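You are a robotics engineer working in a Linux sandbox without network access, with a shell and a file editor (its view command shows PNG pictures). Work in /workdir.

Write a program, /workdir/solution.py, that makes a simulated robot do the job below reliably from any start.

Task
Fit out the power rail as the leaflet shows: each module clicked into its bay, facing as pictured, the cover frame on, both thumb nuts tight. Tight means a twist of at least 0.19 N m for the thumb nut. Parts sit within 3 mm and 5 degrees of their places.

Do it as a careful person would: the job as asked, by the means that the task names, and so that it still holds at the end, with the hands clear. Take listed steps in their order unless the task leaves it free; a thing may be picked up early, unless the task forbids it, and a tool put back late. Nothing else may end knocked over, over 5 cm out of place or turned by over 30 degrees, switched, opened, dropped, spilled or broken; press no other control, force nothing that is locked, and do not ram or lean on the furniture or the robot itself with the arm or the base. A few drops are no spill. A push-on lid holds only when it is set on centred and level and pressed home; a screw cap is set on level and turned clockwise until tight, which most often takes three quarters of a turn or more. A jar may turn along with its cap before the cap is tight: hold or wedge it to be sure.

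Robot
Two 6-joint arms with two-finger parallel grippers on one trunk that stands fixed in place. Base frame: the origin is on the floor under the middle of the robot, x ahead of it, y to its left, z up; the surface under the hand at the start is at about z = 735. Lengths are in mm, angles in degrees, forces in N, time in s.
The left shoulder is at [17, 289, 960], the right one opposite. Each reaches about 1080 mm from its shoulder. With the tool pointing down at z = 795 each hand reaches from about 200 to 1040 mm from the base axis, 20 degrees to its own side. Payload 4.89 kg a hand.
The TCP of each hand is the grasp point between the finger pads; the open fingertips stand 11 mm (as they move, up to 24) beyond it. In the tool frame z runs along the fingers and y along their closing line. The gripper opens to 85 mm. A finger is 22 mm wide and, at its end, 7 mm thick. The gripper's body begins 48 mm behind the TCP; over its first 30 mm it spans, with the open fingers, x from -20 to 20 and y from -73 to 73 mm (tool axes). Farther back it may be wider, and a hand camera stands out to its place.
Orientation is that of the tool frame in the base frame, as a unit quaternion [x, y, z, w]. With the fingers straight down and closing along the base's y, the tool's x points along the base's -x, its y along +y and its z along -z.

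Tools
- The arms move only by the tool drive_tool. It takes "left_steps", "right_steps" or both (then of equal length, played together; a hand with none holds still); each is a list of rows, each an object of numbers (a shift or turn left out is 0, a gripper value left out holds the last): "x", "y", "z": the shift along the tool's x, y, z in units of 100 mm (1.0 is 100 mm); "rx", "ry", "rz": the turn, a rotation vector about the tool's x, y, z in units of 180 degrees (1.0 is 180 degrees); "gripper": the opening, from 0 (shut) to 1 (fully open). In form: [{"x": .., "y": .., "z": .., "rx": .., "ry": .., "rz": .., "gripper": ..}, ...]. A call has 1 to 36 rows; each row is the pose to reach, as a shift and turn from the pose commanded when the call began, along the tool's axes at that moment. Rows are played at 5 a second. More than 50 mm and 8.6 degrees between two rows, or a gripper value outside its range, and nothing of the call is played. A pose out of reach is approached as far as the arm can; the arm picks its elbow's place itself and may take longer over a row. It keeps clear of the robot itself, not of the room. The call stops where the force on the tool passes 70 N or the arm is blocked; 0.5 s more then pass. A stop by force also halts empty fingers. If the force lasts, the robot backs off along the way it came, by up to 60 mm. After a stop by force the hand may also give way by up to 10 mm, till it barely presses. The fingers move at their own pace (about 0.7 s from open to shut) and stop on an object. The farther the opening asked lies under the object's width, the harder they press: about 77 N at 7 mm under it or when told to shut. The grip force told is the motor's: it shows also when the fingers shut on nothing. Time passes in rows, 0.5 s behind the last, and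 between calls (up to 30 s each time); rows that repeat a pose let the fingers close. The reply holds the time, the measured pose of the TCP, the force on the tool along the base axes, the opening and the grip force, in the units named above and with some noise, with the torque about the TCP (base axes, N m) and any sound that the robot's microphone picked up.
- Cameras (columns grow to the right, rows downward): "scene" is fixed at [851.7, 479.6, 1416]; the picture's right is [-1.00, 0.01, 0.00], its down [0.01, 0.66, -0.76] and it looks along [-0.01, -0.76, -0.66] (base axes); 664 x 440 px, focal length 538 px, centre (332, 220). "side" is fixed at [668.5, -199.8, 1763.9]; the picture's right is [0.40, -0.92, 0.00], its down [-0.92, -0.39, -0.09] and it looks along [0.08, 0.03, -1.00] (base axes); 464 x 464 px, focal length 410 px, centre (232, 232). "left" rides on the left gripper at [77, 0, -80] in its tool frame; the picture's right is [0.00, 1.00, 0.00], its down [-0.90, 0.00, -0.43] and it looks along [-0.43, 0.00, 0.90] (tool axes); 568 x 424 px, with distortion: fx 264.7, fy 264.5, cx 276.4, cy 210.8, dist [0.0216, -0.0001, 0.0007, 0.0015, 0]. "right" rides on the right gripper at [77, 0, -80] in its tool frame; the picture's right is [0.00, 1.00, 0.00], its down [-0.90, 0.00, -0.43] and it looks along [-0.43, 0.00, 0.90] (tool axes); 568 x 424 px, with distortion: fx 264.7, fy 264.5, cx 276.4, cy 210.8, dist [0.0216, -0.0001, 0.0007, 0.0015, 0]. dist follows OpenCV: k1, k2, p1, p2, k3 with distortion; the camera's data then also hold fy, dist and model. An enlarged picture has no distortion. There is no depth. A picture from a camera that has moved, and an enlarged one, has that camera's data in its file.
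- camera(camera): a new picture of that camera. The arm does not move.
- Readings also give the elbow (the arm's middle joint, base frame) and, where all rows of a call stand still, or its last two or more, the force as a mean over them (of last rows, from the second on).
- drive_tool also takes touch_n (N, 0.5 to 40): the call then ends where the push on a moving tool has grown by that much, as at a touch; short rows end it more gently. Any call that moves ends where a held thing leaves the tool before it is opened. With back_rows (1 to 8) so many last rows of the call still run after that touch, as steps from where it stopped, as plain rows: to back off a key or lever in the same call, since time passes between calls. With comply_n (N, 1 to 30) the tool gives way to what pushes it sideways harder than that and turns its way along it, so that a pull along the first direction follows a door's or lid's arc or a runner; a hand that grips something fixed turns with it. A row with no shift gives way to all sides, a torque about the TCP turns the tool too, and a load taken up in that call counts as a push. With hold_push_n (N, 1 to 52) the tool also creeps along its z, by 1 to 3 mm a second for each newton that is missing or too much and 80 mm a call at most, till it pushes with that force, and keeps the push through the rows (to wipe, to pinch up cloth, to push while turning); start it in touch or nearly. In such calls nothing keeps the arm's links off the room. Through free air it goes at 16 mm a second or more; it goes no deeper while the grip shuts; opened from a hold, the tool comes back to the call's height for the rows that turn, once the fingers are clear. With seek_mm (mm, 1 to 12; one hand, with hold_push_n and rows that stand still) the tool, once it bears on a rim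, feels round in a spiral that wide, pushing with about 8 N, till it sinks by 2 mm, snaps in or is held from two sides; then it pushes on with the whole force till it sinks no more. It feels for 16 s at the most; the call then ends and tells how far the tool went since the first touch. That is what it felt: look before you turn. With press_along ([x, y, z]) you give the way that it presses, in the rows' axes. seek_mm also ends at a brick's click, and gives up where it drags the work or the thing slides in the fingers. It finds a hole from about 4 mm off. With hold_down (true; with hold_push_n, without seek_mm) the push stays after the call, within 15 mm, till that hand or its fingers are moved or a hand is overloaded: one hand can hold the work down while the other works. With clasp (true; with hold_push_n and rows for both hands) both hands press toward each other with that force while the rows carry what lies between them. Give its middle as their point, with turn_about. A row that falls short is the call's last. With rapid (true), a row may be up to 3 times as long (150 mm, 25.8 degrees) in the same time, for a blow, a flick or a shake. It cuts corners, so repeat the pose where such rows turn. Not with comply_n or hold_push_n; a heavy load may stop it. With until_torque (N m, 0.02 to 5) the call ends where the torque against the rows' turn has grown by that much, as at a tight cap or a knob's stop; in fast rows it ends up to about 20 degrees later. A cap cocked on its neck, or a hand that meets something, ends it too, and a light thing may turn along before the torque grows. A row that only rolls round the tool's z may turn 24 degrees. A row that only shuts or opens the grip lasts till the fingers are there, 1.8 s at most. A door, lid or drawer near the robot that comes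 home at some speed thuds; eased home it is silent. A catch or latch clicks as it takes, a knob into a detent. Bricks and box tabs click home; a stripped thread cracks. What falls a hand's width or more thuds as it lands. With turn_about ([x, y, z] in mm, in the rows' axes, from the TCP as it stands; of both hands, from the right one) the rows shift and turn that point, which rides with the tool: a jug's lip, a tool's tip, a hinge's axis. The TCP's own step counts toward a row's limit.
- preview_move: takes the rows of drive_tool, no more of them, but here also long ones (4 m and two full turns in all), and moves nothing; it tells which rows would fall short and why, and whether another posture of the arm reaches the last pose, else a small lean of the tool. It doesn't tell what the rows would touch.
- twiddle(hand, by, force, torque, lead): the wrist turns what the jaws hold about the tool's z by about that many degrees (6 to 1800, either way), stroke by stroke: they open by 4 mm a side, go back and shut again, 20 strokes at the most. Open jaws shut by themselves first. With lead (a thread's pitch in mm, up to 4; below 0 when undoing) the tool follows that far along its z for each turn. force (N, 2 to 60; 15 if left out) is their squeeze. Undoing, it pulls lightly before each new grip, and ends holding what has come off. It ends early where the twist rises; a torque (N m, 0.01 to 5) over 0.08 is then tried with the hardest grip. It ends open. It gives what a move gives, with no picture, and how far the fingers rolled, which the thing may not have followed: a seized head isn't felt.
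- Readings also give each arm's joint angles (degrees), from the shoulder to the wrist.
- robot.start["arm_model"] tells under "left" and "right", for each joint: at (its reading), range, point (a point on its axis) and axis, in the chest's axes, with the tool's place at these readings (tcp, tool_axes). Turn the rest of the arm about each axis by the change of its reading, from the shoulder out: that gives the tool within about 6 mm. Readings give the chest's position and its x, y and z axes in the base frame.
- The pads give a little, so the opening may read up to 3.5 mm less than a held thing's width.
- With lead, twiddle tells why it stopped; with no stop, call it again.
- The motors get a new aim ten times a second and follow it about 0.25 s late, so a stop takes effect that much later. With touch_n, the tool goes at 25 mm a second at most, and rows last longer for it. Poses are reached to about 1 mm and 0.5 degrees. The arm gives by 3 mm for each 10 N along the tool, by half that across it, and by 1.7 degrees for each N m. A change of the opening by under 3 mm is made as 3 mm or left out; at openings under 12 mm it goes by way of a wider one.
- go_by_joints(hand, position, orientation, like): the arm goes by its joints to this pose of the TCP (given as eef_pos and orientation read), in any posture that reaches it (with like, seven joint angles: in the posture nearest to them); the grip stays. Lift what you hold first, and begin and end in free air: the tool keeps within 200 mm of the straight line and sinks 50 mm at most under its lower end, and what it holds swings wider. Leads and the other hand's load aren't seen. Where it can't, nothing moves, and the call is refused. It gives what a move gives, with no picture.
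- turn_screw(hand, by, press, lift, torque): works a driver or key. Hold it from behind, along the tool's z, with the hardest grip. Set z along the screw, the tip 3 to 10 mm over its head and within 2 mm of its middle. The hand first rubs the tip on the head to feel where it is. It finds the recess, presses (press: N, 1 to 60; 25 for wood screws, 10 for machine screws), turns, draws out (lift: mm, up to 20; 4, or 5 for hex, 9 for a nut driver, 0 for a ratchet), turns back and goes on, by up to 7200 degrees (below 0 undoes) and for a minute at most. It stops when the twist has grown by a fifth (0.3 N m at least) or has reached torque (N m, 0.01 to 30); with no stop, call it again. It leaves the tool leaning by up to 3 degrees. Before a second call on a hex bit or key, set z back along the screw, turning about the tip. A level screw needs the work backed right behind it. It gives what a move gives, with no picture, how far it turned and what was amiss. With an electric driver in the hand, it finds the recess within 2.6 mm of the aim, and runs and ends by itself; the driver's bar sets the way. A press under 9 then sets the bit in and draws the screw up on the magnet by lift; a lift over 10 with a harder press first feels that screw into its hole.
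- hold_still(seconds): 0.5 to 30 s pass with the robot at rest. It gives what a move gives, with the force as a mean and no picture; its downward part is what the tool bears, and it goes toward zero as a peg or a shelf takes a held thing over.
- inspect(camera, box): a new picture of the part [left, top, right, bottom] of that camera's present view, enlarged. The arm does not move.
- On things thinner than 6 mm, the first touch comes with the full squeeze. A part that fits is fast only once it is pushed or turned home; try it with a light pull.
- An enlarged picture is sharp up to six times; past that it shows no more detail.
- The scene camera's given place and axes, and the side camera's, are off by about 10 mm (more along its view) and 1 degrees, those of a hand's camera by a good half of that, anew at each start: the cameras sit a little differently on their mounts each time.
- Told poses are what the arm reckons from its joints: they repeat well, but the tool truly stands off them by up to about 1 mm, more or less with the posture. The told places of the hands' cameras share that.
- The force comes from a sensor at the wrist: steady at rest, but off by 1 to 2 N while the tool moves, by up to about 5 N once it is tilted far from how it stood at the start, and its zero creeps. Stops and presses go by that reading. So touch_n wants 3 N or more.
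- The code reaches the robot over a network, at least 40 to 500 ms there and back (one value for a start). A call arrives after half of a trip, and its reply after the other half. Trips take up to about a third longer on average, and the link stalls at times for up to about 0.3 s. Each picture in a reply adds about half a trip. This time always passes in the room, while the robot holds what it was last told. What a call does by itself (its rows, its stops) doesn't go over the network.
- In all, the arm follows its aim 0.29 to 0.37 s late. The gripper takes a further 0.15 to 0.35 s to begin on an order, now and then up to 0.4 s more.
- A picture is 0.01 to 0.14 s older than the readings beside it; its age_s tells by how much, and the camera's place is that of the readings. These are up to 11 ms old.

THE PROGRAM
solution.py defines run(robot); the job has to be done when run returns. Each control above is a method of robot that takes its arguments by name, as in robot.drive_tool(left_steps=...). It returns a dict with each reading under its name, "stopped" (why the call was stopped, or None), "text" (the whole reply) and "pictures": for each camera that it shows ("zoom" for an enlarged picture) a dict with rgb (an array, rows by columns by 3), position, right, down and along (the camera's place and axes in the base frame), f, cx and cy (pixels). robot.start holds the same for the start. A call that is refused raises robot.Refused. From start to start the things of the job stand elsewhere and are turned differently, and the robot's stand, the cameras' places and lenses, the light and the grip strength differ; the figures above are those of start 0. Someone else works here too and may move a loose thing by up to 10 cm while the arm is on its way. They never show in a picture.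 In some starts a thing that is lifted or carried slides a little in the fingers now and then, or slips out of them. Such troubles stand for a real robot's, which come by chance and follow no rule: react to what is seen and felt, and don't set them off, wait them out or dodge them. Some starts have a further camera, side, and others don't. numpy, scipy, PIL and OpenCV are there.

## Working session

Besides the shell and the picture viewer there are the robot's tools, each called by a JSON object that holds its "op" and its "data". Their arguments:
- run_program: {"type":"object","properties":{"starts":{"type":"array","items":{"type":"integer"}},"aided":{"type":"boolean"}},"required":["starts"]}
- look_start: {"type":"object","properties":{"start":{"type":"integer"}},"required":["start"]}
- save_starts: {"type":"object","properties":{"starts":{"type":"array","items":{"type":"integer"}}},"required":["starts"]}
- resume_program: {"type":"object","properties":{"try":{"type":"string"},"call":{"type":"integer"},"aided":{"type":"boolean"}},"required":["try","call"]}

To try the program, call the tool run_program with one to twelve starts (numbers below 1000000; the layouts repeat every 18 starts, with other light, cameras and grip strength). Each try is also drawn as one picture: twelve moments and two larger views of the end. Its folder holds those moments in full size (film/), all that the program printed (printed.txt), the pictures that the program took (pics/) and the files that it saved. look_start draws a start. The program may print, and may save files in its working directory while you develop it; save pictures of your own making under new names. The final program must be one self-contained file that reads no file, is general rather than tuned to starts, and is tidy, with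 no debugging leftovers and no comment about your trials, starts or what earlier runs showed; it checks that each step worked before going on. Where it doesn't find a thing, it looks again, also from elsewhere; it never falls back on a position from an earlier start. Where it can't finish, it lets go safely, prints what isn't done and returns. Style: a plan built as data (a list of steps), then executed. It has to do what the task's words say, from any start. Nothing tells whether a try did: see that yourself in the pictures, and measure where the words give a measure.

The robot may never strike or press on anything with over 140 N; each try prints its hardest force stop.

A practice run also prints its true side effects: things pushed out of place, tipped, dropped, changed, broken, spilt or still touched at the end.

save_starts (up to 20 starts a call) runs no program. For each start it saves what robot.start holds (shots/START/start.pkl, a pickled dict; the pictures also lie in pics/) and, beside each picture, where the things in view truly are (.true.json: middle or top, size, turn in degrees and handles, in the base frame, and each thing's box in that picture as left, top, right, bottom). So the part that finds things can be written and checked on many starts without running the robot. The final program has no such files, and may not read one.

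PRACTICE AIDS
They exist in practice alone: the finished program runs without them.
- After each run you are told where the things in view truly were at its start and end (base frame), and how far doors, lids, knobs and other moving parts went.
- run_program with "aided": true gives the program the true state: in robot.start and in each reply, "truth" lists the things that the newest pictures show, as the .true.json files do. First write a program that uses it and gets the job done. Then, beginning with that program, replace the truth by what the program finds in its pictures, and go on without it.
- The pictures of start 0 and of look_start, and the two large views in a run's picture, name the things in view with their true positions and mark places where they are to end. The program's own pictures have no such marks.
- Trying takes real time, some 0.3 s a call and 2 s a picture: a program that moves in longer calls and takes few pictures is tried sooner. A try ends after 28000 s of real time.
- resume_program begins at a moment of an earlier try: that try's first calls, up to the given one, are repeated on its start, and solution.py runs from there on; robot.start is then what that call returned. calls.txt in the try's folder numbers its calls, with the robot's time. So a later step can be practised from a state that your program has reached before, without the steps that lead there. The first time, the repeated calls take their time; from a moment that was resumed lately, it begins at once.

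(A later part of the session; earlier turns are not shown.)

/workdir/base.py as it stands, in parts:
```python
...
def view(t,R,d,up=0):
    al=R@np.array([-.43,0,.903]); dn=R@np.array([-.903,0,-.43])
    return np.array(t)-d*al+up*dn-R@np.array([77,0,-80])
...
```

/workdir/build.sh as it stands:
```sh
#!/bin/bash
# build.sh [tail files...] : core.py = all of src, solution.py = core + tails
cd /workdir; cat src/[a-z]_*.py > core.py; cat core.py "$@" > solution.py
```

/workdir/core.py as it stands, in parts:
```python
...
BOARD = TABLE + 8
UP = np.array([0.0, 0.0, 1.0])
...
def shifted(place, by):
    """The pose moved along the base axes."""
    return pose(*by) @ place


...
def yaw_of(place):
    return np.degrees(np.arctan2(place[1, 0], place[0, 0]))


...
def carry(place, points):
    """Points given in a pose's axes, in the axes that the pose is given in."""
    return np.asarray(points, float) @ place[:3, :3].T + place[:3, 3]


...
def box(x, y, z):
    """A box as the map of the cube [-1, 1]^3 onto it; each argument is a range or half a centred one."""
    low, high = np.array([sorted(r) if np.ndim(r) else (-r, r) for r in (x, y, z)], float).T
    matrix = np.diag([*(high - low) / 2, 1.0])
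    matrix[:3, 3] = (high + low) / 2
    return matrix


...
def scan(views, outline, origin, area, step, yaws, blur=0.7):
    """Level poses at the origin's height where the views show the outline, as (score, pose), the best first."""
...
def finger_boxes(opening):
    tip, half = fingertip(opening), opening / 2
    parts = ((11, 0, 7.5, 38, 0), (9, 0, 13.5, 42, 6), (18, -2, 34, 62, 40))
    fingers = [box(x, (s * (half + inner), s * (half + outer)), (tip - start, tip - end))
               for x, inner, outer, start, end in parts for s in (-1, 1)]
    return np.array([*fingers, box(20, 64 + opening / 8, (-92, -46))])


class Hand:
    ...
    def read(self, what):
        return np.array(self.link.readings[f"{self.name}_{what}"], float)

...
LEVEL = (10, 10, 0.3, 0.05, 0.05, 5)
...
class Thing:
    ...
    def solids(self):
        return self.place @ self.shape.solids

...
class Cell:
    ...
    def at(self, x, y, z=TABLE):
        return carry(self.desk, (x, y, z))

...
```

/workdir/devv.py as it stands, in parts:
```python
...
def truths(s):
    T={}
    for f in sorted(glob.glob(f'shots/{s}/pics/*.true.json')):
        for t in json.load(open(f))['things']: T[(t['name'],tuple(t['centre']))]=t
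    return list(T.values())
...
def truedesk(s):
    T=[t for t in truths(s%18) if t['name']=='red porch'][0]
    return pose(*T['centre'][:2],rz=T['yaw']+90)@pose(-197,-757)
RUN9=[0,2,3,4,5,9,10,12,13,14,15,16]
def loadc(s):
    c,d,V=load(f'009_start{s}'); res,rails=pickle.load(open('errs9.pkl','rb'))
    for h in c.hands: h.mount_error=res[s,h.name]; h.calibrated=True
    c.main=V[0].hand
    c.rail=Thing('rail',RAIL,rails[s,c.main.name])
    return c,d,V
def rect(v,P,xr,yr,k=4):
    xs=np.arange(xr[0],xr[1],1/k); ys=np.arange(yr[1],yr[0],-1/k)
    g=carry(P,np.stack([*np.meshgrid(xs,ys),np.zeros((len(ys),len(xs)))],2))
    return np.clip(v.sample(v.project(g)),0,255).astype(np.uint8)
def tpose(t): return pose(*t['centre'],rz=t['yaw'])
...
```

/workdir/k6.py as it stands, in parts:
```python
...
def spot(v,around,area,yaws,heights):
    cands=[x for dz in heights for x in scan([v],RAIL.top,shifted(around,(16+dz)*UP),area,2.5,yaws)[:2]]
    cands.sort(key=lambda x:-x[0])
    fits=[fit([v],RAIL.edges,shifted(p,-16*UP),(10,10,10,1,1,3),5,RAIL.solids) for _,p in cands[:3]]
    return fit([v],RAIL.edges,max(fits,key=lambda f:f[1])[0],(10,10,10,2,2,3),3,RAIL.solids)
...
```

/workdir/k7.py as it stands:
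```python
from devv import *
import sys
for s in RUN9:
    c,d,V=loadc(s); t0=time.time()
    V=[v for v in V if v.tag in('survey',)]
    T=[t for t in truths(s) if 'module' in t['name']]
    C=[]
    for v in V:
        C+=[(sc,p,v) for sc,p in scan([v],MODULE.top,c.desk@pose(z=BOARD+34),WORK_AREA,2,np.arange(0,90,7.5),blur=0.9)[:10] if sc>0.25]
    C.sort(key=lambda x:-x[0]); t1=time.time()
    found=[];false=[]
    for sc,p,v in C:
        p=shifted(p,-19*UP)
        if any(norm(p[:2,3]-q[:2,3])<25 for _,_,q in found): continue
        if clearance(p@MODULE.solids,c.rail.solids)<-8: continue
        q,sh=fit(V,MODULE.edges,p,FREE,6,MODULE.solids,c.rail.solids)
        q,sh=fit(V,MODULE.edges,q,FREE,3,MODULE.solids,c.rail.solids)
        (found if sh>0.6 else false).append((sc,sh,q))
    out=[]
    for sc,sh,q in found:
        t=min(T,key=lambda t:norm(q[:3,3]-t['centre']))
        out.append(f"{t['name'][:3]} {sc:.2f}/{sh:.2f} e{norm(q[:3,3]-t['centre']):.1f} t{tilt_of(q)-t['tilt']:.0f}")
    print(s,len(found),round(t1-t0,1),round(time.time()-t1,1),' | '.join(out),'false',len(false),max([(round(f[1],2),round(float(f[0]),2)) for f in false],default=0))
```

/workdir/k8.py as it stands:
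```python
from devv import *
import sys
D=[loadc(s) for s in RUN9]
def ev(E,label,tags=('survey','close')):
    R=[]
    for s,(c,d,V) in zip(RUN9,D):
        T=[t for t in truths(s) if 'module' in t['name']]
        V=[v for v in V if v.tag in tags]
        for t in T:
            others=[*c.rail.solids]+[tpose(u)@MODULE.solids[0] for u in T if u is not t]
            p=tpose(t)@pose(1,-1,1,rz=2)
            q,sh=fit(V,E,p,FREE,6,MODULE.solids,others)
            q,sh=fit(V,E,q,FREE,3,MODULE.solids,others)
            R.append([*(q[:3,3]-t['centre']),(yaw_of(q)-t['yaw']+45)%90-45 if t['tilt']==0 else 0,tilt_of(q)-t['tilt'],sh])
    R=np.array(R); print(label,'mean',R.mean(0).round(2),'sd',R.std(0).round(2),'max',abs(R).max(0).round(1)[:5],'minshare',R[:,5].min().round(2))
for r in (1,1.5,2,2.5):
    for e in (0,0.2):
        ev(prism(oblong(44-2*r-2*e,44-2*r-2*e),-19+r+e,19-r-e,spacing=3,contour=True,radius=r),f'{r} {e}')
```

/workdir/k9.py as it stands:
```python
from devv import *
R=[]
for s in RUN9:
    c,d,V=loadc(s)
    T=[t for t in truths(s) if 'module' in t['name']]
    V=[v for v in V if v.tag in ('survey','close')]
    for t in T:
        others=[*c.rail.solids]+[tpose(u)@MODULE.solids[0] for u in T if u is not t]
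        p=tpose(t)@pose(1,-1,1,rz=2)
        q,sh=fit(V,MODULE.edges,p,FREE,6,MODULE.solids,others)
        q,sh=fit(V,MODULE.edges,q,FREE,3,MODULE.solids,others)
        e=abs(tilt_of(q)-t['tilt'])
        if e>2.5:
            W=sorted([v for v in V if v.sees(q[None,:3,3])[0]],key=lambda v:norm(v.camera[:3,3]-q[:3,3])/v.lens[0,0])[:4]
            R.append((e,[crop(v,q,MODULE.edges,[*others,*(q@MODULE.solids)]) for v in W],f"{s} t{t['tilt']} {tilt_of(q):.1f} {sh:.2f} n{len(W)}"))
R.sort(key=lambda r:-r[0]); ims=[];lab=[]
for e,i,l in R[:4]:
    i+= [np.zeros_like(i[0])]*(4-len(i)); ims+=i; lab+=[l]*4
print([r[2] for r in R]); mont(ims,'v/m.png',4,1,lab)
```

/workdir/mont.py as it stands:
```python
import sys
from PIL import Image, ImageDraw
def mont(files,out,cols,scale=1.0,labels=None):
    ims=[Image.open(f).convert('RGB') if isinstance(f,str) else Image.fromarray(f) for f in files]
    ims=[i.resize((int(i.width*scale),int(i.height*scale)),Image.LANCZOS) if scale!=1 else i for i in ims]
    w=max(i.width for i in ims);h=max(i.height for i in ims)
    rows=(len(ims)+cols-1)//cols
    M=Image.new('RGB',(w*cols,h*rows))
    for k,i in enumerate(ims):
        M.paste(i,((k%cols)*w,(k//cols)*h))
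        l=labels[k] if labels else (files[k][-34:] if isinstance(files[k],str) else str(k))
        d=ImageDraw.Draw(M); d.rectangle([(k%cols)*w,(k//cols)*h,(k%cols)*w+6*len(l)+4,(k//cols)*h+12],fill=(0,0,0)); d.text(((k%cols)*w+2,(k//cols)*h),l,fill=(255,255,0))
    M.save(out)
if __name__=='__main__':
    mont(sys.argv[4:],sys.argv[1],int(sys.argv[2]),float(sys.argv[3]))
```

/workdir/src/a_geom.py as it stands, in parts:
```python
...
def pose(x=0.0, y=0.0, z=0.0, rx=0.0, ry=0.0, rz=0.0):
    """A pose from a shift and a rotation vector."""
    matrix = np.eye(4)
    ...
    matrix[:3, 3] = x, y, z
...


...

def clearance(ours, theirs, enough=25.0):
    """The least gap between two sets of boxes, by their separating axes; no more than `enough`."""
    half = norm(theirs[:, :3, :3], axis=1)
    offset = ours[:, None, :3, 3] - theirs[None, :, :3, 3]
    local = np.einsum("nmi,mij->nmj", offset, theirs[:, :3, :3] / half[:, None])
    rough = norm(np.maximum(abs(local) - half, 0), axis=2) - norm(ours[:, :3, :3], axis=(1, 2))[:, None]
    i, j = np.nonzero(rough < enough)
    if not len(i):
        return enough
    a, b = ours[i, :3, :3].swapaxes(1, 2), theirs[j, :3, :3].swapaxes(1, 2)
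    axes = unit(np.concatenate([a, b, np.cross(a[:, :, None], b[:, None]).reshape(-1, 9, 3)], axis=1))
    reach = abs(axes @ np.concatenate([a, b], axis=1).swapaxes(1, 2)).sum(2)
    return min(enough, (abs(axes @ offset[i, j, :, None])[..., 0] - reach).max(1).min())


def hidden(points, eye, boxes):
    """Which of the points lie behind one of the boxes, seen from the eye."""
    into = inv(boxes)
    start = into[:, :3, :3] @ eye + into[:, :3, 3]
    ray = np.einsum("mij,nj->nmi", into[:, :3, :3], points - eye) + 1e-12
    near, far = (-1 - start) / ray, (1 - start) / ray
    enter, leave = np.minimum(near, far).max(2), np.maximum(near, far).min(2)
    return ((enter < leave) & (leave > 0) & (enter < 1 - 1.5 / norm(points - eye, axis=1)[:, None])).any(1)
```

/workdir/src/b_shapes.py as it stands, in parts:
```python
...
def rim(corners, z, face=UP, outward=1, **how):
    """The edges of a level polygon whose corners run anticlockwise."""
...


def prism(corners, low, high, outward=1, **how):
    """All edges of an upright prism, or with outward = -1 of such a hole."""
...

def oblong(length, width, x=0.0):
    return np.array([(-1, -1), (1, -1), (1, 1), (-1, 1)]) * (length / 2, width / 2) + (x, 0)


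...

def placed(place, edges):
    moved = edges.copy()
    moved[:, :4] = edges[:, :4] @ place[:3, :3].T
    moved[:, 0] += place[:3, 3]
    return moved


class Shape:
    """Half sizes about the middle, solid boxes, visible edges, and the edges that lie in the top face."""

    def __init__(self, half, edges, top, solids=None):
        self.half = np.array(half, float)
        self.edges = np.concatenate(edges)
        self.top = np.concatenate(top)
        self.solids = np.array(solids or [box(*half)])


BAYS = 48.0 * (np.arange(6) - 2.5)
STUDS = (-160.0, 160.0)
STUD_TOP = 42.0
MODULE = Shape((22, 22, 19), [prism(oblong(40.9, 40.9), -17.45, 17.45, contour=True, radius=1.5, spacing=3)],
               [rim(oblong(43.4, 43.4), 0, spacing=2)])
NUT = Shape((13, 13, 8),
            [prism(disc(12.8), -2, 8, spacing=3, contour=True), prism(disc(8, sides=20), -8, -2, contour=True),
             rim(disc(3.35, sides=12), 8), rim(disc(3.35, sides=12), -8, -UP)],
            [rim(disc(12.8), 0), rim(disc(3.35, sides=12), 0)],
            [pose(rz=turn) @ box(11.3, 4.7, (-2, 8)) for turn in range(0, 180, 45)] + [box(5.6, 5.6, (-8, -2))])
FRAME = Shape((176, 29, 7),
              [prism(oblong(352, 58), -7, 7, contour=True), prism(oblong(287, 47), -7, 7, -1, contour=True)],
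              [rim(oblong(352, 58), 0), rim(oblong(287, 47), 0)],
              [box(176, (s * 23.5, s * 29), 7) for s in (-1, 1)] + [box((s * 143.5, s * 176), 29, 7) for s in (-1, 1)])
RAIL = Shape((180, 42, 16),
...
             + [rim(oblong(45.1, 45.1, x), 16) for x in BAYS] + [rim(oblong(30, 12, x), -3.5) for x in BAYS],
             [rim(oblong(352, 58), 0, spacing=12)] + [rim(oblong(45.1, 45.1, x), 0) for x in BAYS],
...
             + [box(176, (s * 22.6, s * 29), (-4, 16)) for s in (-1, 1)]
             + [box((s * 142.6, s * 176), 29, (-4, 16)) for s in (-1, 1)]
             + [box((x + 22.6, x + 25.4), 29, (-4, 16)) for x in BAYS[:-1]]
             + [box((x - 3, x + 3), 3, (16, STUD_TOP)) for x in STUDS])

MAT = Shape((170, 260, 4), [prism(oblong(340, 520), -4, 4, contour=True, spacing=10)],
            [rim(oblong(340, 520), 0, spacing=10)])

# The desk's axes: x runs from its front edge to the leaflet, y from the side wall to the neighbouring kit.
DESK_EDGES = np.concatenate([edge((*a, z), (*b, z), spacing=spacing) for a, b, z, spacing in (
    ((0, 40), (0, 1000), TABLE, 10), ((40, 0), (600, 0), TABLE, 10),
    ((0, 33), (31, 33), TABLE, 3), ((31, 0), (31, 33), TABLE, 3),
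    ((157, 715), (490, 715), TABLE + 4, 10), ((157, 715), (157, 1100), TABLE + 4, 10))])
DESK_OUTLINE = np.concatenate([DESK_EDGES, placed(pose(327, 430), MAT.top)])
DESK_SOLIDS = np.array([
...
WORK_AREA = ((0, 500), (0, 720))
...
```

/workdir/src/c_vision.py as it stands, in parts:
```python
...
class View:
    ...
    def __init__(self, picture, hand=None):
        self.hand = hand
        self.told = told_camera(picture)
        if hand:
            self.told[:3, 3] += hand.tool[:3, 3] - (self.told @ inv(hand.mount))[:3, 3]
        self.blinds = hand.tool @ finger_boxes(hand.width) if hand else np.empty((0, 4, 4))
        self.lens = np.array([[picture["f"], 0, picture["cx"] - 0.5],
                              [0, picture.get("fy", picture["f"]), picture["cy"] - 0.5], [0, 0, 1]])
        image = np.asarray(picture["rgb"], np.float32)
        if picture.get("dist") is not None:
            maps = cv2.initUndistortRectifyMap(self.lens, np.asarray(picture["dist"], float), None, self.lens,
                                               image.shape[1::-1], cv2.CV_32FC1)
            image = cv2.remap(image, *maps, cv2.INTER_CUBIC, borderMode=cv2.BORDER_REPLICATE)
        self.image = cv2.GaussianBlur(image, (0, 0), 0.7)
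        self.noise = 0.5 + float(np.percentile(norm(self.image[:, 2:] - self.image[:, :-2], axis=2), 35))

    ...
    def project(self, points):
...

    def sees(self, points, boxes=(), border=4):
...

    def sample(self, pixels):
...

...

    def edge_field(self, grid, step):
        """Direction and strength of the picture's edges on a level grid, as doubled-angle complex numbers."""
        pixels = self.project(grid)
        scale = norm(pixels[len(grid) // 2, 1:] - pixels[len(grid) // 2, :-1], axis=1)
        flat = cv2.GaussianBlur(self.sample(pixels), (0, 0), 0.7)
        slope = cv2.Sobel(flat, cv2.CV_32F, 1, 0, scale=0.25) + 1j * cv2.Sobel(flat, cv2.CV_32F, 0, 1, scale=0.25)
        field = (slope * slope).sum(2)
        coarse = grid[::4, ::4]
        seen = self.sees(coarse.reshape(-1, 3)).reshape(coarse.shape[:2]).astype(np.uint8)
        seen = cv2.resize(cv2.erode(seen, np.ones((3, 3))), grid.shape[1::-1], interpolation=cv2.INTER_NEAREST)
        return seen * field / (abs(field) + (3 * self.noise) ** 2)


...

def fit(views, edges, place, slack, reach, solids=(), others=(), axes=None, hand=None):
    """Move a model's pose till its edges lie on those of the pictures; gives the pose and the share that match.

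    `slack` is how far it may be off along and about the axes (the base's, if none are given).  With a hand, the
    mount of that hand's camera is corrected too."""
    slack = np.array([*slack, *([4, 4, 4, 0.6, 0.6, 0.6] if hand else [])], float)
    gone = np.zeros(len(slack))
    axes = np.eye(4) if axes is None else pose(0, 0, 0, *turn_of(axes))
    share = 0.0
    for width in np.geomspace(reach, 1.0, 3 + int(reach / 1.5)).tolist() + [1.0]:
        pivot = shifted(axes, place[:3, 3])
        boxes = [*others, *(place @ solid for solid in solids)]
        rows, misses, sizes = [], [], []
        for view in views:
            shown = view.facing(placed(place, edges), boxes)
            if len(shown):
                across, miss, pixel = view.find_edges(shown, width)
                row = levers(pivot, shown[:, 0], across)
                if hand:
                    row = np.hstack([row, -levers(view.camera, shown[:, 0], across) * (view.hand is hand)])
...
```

View /workdir/v/m.png

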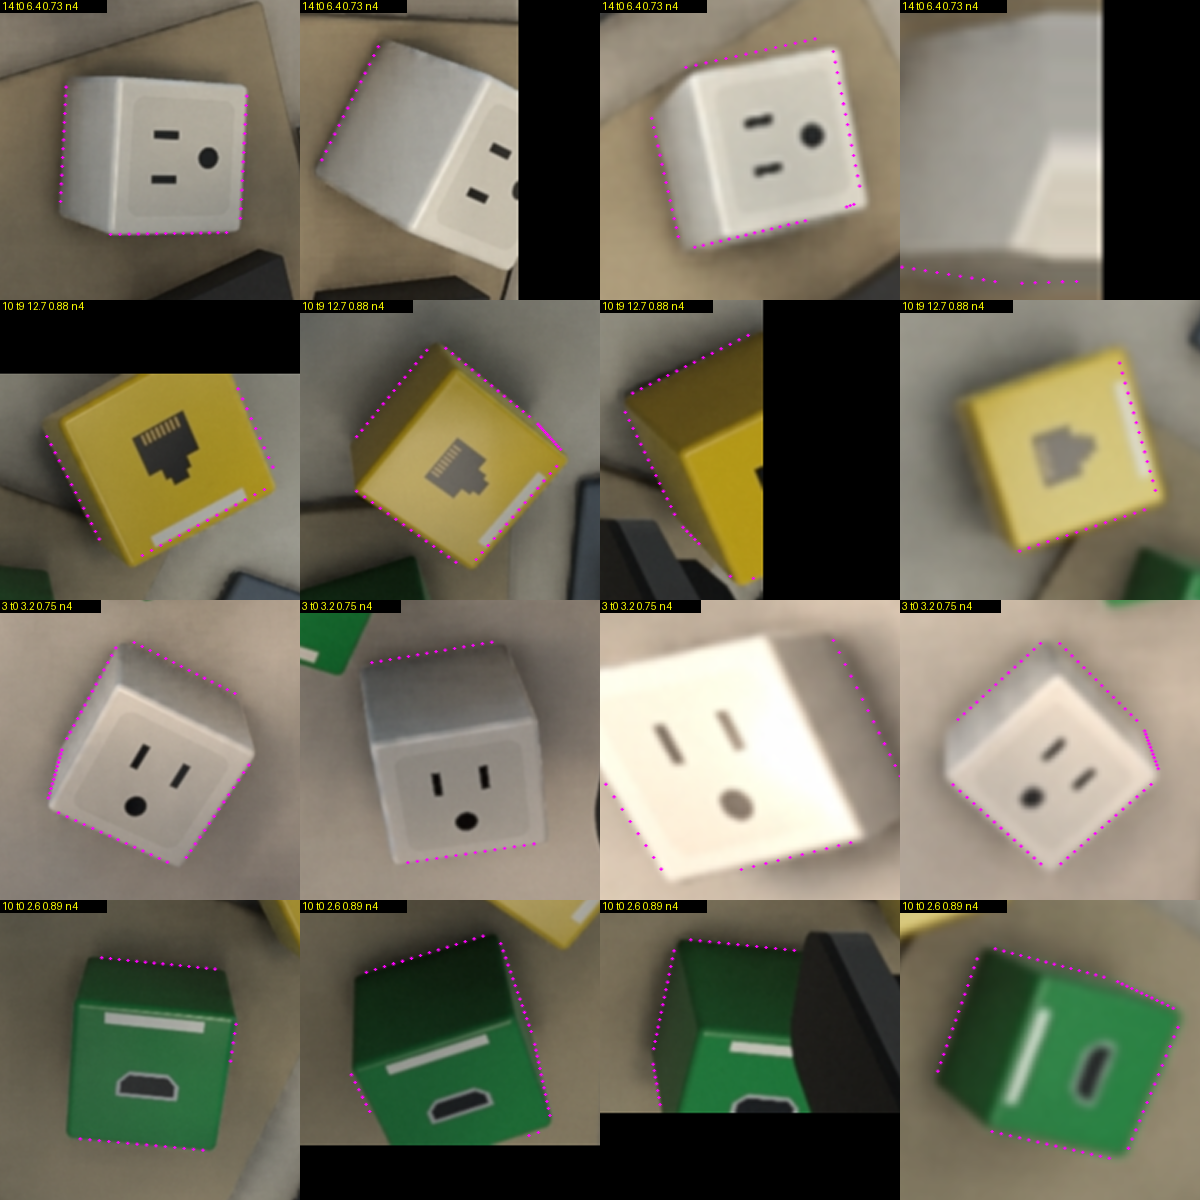

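```bash
cd /workdir && python3 - <<'EOF'
p='src/a_geom.py'; s=open(p).read()
s=s.replace('''def clearance(''','''def grown(boxes, by):
    """The boxes with each face moved outward."""
    boxes = np.array(boxes).reshape(-1, 4, 4)
    boxes[:, :3, :3] *= 1 + by / norm(boxes[:, :3, :3], axis=1, keepdims=True)
    return boxes


def clearance(''')
s=s.replace('''    return ((enter < leave) & (leave > 0) & (enter < 1 - 1.5 / norm(points - eye, axis=1)[:, None])).any(1)''','''    return ((enter < leave) & (leave > 0) & (enter < 1)).any(1)''')
open(p,'w').write(s)
p='src/c_vision.py'; s=open(p).read()
s=s.replace("boxes = [*others, *(place @ solid for solid in solids)]","boxes = [*others, *(place @ grown(solids, -0.8))]")
s=s.replace("self.blinds = hand.tool @ finger_boxes(hand.width) if hand else np.empty((0, 4, 4))","self.blinds = hand.tool @ grown(finger_boxes(hand.width), 0.5) if hand else ()")
open(p,'w').write(s)
EOF
./build.sh; python3 k6.py | awk '{print $1,$2,$NF}' | tr '\n' ';'; python3 k9.py
cat > k10.py <<'EOF'
from devv import *
A={}
for s in RUN9:
    c,d,V=loadc(s)
    T=[t for t in truths(s) if 'module' in t['name']]
    V=[v for v in V if v.tag in ('survey','close')]
    for t in T:
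        if t['tilt']: continue
        others=[*c.rail.solids]+[tpose(u)@MODULE.solids[0] for u in T if u is not t]
        q,sh=fit(V,MODULE.edges,tpose(t),LEVEL,2,MODULE.solids,others)
        v=min([v for v in V if v.tag=='close'],key=lambda v:norm(v.project(q[:3,3])-np.array(v.image.shape[1::-1])/2))
        A.setdefault(t['name'],[]).append(rect(v,q@pose(z=19),(-25,25),(-25,25),8).astype(float))
ims=[]
for k,a in A.items():
    m=np.mean(a,0); ims.append(m.astype(np.uint8))
    g=m.min(2); col=g[:,170:230].mean(1); ys=25-np.arange(400)/8; xs=-25+np.arange(400)/8
    def ed(p,ax):
        d=cv2.GaussianBlur(np.gradient(p)[None],(0,0),2)[0]; i=[i for i in range(1,399) if abs(d[i])>=max(abs(d[i-1]),abs(d[i+1]),1)]
        return [round(float(ax[j]),1) for j in i]
    if 'white' in k: print(k,len(a),'slot y',ed(g[:,245:257].mean(1),ys),'slot x',ed(g[135:160].mean(0),xs),'earth y',ed(g[:,196:204].mean(1),ys),'x',ed(g[260:270].mean(0),xs))
    else: print(k,len(a),'y',ed(col,ys),'x',ed(g[338:346].mean(0),xs))
mont(ims,'v/m.png',5,0.7)
EOF
python3 k10.py
```

```text
0 right 0.97;0 left 0.98;2 right 0.97;2 left 0.97;3 right 0.95;3 left 0.95;4 right 0.99;4 left 0.97;5 right 0.94;5 left 0.97;9 right 0.95;9 left 0.99;10 right 0.98;10 left 0.99;12 right 0.98;12 left 1.0;13 right 0.98;13 left 0.99;14 right 0.96;14 left 0.98;15 left 0.95;15 right 0.91;16 right 0.97;16 left 0.98;['0 t12 14.9 0.89 n4', '13 t13 10.3 0.95 n4']
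red switch module 7 y [22.1, 19.9, 15.9, 14.6, 12.1, 5.2, -5.4, -6.8, -10.0, -11.4, -14.8, -16.1, -19.5, -21.2] x [-21.4, -13.2, 13.4, 21.4]
white outlet module 20 slot y [21.5, 9.8, 1.9, -16.9, -21.5] slot x [-21.5, -16.8, -7.5, -5.2, 5.2, 7.5, 21.6] earth y [21.5, 16.9, -5.2, -11.9, -21.5] x [-21.5, -16.8, -3.0, 3.0, 21.6]
yellow network module 6 y [24.6, 22.4, 21.2, 20.2, 9.9, 9.0, 8.2, 5.6, -4.9, -6.0, -7.1, -8.0, -16.2, -19.4] x [-21.2, -13.5, 13.1, 21.9, 22.9]
green video module 12 y [21.6, 20.1, 5.6, 4.5, -1.2, -2.5, -16.1, -19.5, -21.1] x [-21.9, -20.1, -13.4, 13.4, 21.0]
blue charger module 8 y [20.4, 11.8, 10.6, 9.8, 8.1, 6.1, 4.8, -5.0, -6.2, -8.6, -9.9, -16.1, -19.4, -21.2] x [-21.4, -13.4, 13.4, 21.2]
```

```bash
cd /workdir && python3 - <<'EOF'
p='src/b_shapes.py'; s=open(p).read()
a=s.index('def oblong('); b=s.index('def placed(')
s=s[:a]+'''def oblong(length, width, x=0.0, y=0.0):
    return np.array([(-1, -1), (1, -1), (1, 1), (-1, 1)]) * (length / 2, width / 2) + (x, y)


def disc(radius, x=0.0, y=0.0, sides=32):
    turns = np.arange(sides) * 2 * np.pi / sides
    return radius * np.column_stack([np.cos(turns), np.sin(turns)]) + (x, y)


'''+s[b:]
a=s.index('class Shape:'); b=s.index("# The desk's axes")
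s=s[:a]+'''class Shape:
    """Solid boxes about the middle, visible edges, the outline of the top face and its height."""

    def __init__(self, solids, edges, outline, top, pinches=(), stances=((0, 0),)):
        self.solids, self.edges, self.outline = np.array(solids), np.concatenate(edges), np.concatenate(outline)
        self.top = top
        self.pinches = pinches
        self.stances = stances


BAYS = 48.0 * (np.arange(6) - 2.5)
STUDS = (-160.0, 160.0)
STUD_TOP = 42.0


def module_shape(*prints):
    body = prism(oblong(40.9, 40.9), -17.45, 17.45, contour=True, radius=1.5, spacing=3)
    return Shape([box(22, 22, 19)], [body, *(rim(corners, 19, outward=0, spacing=3) for corners in prints)],
                 [rim(oblong(43.4, 43.4), 0, spacing=2)], 19)


BLOCK = module_shape()
STRIPED = module_shape(oblong(26.6, 3.35, y=-17.8))
OUTLET = module_shape(disc(3.25, y=-8.55, sides=12), *(oblong(2.3, 7.9, x, 5.85) for x in (-6.35, 6.35)))
NUT = Shape([pose(rz=turn) @ box(11.8, 4.9, (-2, 8)) for turn in range(0, 180, 45)] + [box(5.6, 5.6, (-8, -2))],
            [prism(disc(12.8), -2, 8, spacing=3, contour=True), prism(disc(8, sides=20), -8, -2, contour=True),
             rim(disc(3.35, sides=12), 8, outward=0), rim(disc(3.35, sides=12), -8, -UP, outward=0)],
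            [rim(disc(12.8), 0)], 8)
FRAME = Shape([box(176, (s * 23.5, s * 29), 7) for s in (-1, 1)] + [box((s * 143.5, s * 176), 29, 7) for s in (-1, 1)],
              [prism(oblong(352, 58), -7, 7, contour=True), prism(oblong(287, 47), -7, 7, -1, contour=True)],
              [rim(oblong(352, 58), 0), rim(oblong(287, 47), 0)], 7)
RAIL = Shape([box(180, 42, (-16, -8)), box(176, 29, (-8, -4))]
             + [box(176, (s * 22.6, s * 29), (-4, 16)) for s in (-1, 1)]
             + [box((s * 142.6, s * 176), 29, (-4, 16)) for s in (-1, 1)]
             + [box((x + 22.6, x + 25.4), 29, (-4, 16)) for x in BAYS[:-1]]
             + [box((x - 3, x + 3), 3, (16, STUD_TOP)) for x in STUDS],
             [prism(oblong(360, 84), -16, -8, contour=True), rim(oblong(352, 58), 16)]
             + [rim(oblong(45.1, 45.1, x), 16) for x in BAYS] + [rim(oblong(30, 12, x), -3.5) for x in BAYS],
             [rim(oblong(352, 58), 0, spacing=12)] + [rim(oblong(45.1, 45.1, x), 0) for x in BAYS], 16)
MAT = Shape([box(170, 260, 4)], [prism(oblong(340, 520), -4, 4, contour=True, spacing=10)],
            [rim(oblong(340, 520), 0, spacing=10)], 4)
SHAPES = dict(white=OUTLET, red=STRIPED, blue=STRIPED, yellow=STRIPED, green=STRIPED,
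              nut=NUT, frame=FRAME, rail=RAIL, mat=MAT)

'''+s[b:]
s=s.replace('MAT.top)])','MAT.outline)])')
open(p,'w').write(s)
EOF
sed -i 's/RAIL.top/RAIL.outline/g; s/MODULE\./BLOCK./g' k6.py k7.py k8.py k9.py k10.py; ./build.sh
cat > k11.py <<'EOF'
from devv import *
for s in RUN9:
    c,d,V=loadc(s); t0=time.time()
    V=[v for v in V if v.tag in('survey',)]
    D=truedesk(s)
    q,sh=fit(V,DESK_EDGES,c.desk,(20,20,.01,.01,.01,2),20,(),c.rail.solids)
    e=inv(D)@q; e0=inv(D)@c.desk
    b=scan(V,MAT.outline,shifted(q,BOARD*UP),((250,400),(340,520)),4,np.arange(-12,12.1,1.5))
    m,sm=fit(V,MAT.edges,shifted(b[0][1],-4*UP),LEVEL,4,MAT.solids,c.rail.solids)
    f=scan(V,FRAME.outline,shifted(q,(BOARD+14)*UP),WORK_AREA,2.5,np.arange(0,180,1.5))
    fr,sf=fit(V,FRAME.edges,shifted(f[0][1],-7*UP),LEVEL,4,FRAME.solids,c.rail.solids)
    T=[t for t in truths(s) if t['name']=='cover frame'][0]
    print(s,'desk',e0[:2,3].round(0),round(yaw_of(e0),1),e[:2,3].round(1),round(yaw_of(e),1),round(sh,2),'mat',[round(float(x[0]),2) for x in b[:2]],(inv(D)@m)[:3,3].round(1),round(yaw_of(inv(D)@m),1),round(sm,2),'frame',[round(float(x[0]),2) for x in f[:3]],(fr[:3,3]-T['centre']).round(1),round(sf,2),round(time.time()-t0,1))
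EOF
python3 k11.py
```

```text
0 desk [-1. -5.] 0.0 [-0.2  1.3] -0.0 0.89 mat [0.23, 0.21] [316.6 431.4 738.9] 0.0 0.35 frame [0.37, 0.32, 0.29] [ 0.7 -0.2  0.4] 0.97 1.5
2 desk [-11. -15.] 0.0 [-0.3  0.6] -0.0 0.82 mat [0.18, 0.12] [330.2 428.  739. ] -0.1 0.58 frame [0.27, 0.26, 0.26] [ 0.5 -0.9  0.5] 0.95 1.4
3 desk [ 9. -5.] 1.5 [-0.1 -0.4] 0.1 0.9 mat [0.24, 0.17] [326.5 431.7 739. ] -0.2 0.77 frame [0.38, 0.32, 0.31] [ 0.1 -0.   0.2] 0.91 1.4
4 desk [ 9. -5.] 1.5 [-0.4  2.2] -0.0 0.85 mat [0.21, 0.14] [326.5 431.6 738.8] -0.0 0.75 frame [0.33, 0.29, 0.24] [-110.3   -6.9    0. ] 0.67 1.4
5 desk [19. -5.] 1.5 [-0.7  1.6] 0.1 0.88 mat [0.22, 0.14] [325.8 431.7 739. ] 0.1 0.72 frame [0.31, 0.29, 0.27] [-110.8   56.4    0. ] 0.53 1.4
9 desk [ 9. -5.] 1.5 [-0.1  1.2] 0.0 0.83 mat [0.18, 0.17] [313.3 414.1 739. ] 2.7 0.73 frame [0.25, 0.22, 0.22] [ 1.  -0.5  0.1] 0.97 1.4
10 desk [-1. -5.] 0.0 [-0.7  2. ] 0.0 0.92 mat [0.21, 0.15] [326.7 431.7 739. ] 0.0 0.66 frame [0.31, 0.26, 0.25] [0.2 0.2 0.1] 0.99 1.4
12 desk [-1. -5.] 0.0 [-0.2  1.7] 0.0 0.89 mat [0.24, 0.22] [326.3 431.5 738.7] 0.0 0.85 frame [0.34, 0.29, 0.22] [0.2 0.1 0. ] 0.96 1.4
13 desk [-11.  -5.] 0.0 [-0.9  1.8] -0.0 0.94 mat [0.21, 0.12] [301.3 426.1 739. ] -2.1 0.88 frame [0.34, 0.3, 0.27] [-104.    -4.2   -0. ] 0.57 1.4
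14 desk [19. -5.] 1.5 [-0.2  0.8] 0.0 0.88 mat [0.24, 0.16] [326.4 430.6 738.8] -0.0 0.68 frame [0.4, 0.35, 0.34] [ 0.4 -1.1  0.1] 0.93 1.4
15 desk [3. 2.] -0.0 [-2.5  1.7] -0.2 0.9 mat [0.27, 0.17] [326.6 430.8 739. ] 0.1 0.66 frame [0.31, 0.27, 0.26] [-0.4 -0.3  0. ] 0.87 1.3
16 desk [-11.   5.] 0.0 [-0.8  2.2] 0.0 0.88 mat [0.24, 0.15] [325.4 432.  739.1] 0.1 0.68 frame [0.24, 0.24, 0.24] [0.4 0.1 0.1] 0.95 1.4
```

```bash
cd /workdir && python3 - <<'EOF'
p='src/c_vision.py'; s=open(p).read()
a=s.index('    def edge_field('); b=s.index('def fit(')
s=s[:a]+'''    def flatten(self, grid, boxes):
        """The picture laid on a level grid, and which of its cells are in sight."""
        coarse = grid[::4, ::4]
        seen = self.sees(coarse.reshape(-1, 3), boxes).reshape(coarse.shape[:2]).astype(np.uint8)
        seen = cv2.resize(cv2.erode(seen, np.ones((3, 3))), grid.shape[1::-1], interpolation=cv2.INTER_NEAREST)
        return cv2.GaussianBlur(self.sample(self.project(grid)), (0, 0), 0.7), seen

    def edge_field(self, grid, boxes):
        """Direction and strength of the picture's edges on a level grid, as doubled-angle complex numbers."""
        flat, seen = self.flatten(grid, boxes)
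        slope = cv2.Sobel(flat, cv2.CV_32F, 1, 0, scale=0.25) + 1j * cv2.Sobel(flat, cv2.CV_32F, 0, 1, scale=0.25)
        field = (slope * slope).sum(2)
        return seen * field / (abs(field) + (3 * self.noise) ** 2)


def level_grid(origin, area, step, margin=0):
    xs, ys = (np.arange(low - margin * step, high + margin * step, step) for low, high in area)
    return carry(origin, np.stack([*np.meshgrid(xs, ys), np.zeros((len(ys), len(xs)))], axis=2))


def peaks(scores):
    """The cells of the highest local maxima, the best first."""
    cells = map(tuple, np.argwhere(scores == cv2.dilate(scores, np.ones((9, 9)))))
    return sorted(cells, key=lambda cell: -scores[cell])[:20]


def scan(views, outline, origin, area, step, yaws, others=(), blur=0.7):
    """Level poses at the origin's height where the views show the outline, as (score, pose), the best first."""
    margin = int(norm(outline[:, 0, :2], axis=1).max() / step) + 2
    inner = (slice(margin, -margin),) * 2
    grid = level_grid(origin, area, step, margin)
    field = sum(view.edge_field(grid, others) for view in views) / len(views)
    parts = [cv2.GaussianBlur(np.float32(part), (0, 0), blur) for part in (field.real, field.imag)]
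    scores = []
    for yaw in yaws:
        turned = placed(pose(rz=yaw), outline)
        cells = tuple(np.rint(turned[:, 0, 1::-1] / step).astype(int).T + margin)
        kernel = np.zeros((2 * margin + 1,) * 2, complex)
        np.add.at(kernel, cells, -(turned[:, 1, 0] + 1j * turned[:, 1, 1]) ** 2 / len(outline))
        scores.append(sum(cv2.filter2D(p, -1, np.float32(k)) for p, k in zip(parts, (kernel.real, kernel.imag)))[inner])
    best, which = np.max(scores, axis=0), np.argmax(scores, axis=0)
    return [(best[cell], pose(*grid[inner][cell], rz=yaw_of(origin) + yaws[which[cell]])) for cell in peaks(best)]


def brass_spots(view, origin, area, others):
    """Places at the origin's height where a nut-sized patch is more yellow than all round it, as (score, pose)."""
    grid = level_grid(origin, area, 2.0)
    flat, seen = view.flatten(grid, others)
    warm = flat[..., :2].min(2)
    yellow = (warm - flat[..., 2]) / (warm + 12)
    middle = cv2.GaussianBlur(yellow, (0, 0), 2.5)
    scores = seen * (middle - cv2.morphologyEx(middle, cv2.MORPH_OPEN, np.ones((19, 19))))
    return [(scores[cell], pose(*grid[cell])) for cell in peaks(scores)]


'''+s[b:]
open(p,'w').write(s)
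EOF
./build.sh
cat > k12.py <<'EOF'
from devv import *
for s in RUN9:
    c,d,V=loadc(s); t0=time.time()
    V=[v for v in V if v.tag in('survey',)]
    T=truths(s); D=truedesk(s)
    others=[*c.rail.solids]+[tpose(u)@BLOCK.solids[0] for u in T if 'module' in u['name']]
    N=[t for t in T if 'nut' in t['name']]
    C=sorted([x for v in V for x in brass_spots(v,shifted(D,750*UP),WORK_AREA,others)],key=lambda x:-x[0])
    good=[[],[]];bad=[]
    for sc,p in C:
        e=[norm(p[:2,3]-t['centre'][:2]) for t in N]
        if min(e)<14: good[np.argmin(e)].append((round(float(sc),2),int(min(e))))
        else: bad.append((round(float(sc),2),(inv(D)@p)[:2,3].round().tolist()))
    print(s,good[0][:3],good[1][:3],bad[:3],round(time.time()-t0,1))
EOF
python3 k12.py
```

```text
0 [(0.4, 2), (0.39, 4), (0.34, 2)] [(0.47, 3), (0.43, 1)] [(0.29, [126.0, 718.0]), (0.15, [400.0, 264.0]), (0.13, [276.0, 548.0])] 0.4
2 [(0.5, 2), (0.46, 1)] [(0.5, 12), (0.49, 9), (0.48, 3)] [(0.19, [260.0, 26.0]), (0.18, [276.0, 30.0]), (0.18, [314.0, 224.0])] 0.4
3 [(0.39, 4), (0.26, 3)] [(0.46, 4), (0.46, 3)] [(0.13, [382.0, 332.0]), (0.1, [424.0, 676.0]), (0.1, [418.0, 676.0])] 0.4
4 [(0.49, 2), (0.44, 2)] [(0.45, 10), (0.42, 2), (0.41, 6)] [(0.45, [132.0, 232.0]), (0.16, [110.0, 462.0]), (0.15, [134.0, 406.0])] 0.4
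5 [(0.51, 1)] [(0.39, 2), (0.38, 3), (0.37, 1)] [(0.21, [268.0, 318.0]), (0.2, [376.0, 376.0]), (0.18, [72.0, 648.0])] 0.4
9 [(0.4, 3), (0.4, 2)] [(0.43, 4), (0.38, 2)] [(0.13, [264.0, 376.0]), (0.12, [264.0, 346.0]), (0.12, [144.0, 550.0])] 0.4
10 [(0.43, 3), (0.4, 1)] [(0.46, 3), (0.46, 2), (0.45, 10)] [(0.16, [248.0, 608.0]), (0.15, [140.0, 630.0]), (0.15, [384.0, 422.0])] 0.4
12 [(0.46, 2), (0.32, 4)] [(0.43, 2)] [(0.48, [362.0, 118.0]), (0.14, [214.0, 326.0]), (0.12, [332.0, 14.0])] 0.4
13 [(0.39, 1), (0.32, 3)] [(0.45, 9), (0.43, 12), (0.43, 2)] [(0.25, [196.0, 192.0]), (0.15, [366.0, 256.0]), (0.11, [18.0, 0.0])] 0.4
14 [(0.39, 1), (0.34, 1)] [(0.39, 2), (0.39, 3), (0.37, 2)] [(0.22, [362.0, 32.0]), (0.16, [402.0, 288.0]), (0.16, [398.0, 268.0])] 0.4
15 [(0.52, 0), (0.49, 5), (0.48, 5)] [(0.55, 0), (0.5, 1), (0.49, 7)] [(0.16, [40.0, -0.0]), (0.13, [278.0, 404.0]), (0.13, [24.0, 206.0])] 0.4
16 [(0.42, 3)] [(0.44, 1), (0.38, 1), (0.38, 1)] [(0.23, [112.0, 518.0]), (0.17, [420.0, 622.0]), (0.16, [398.0, 612.0])] 0.4
```

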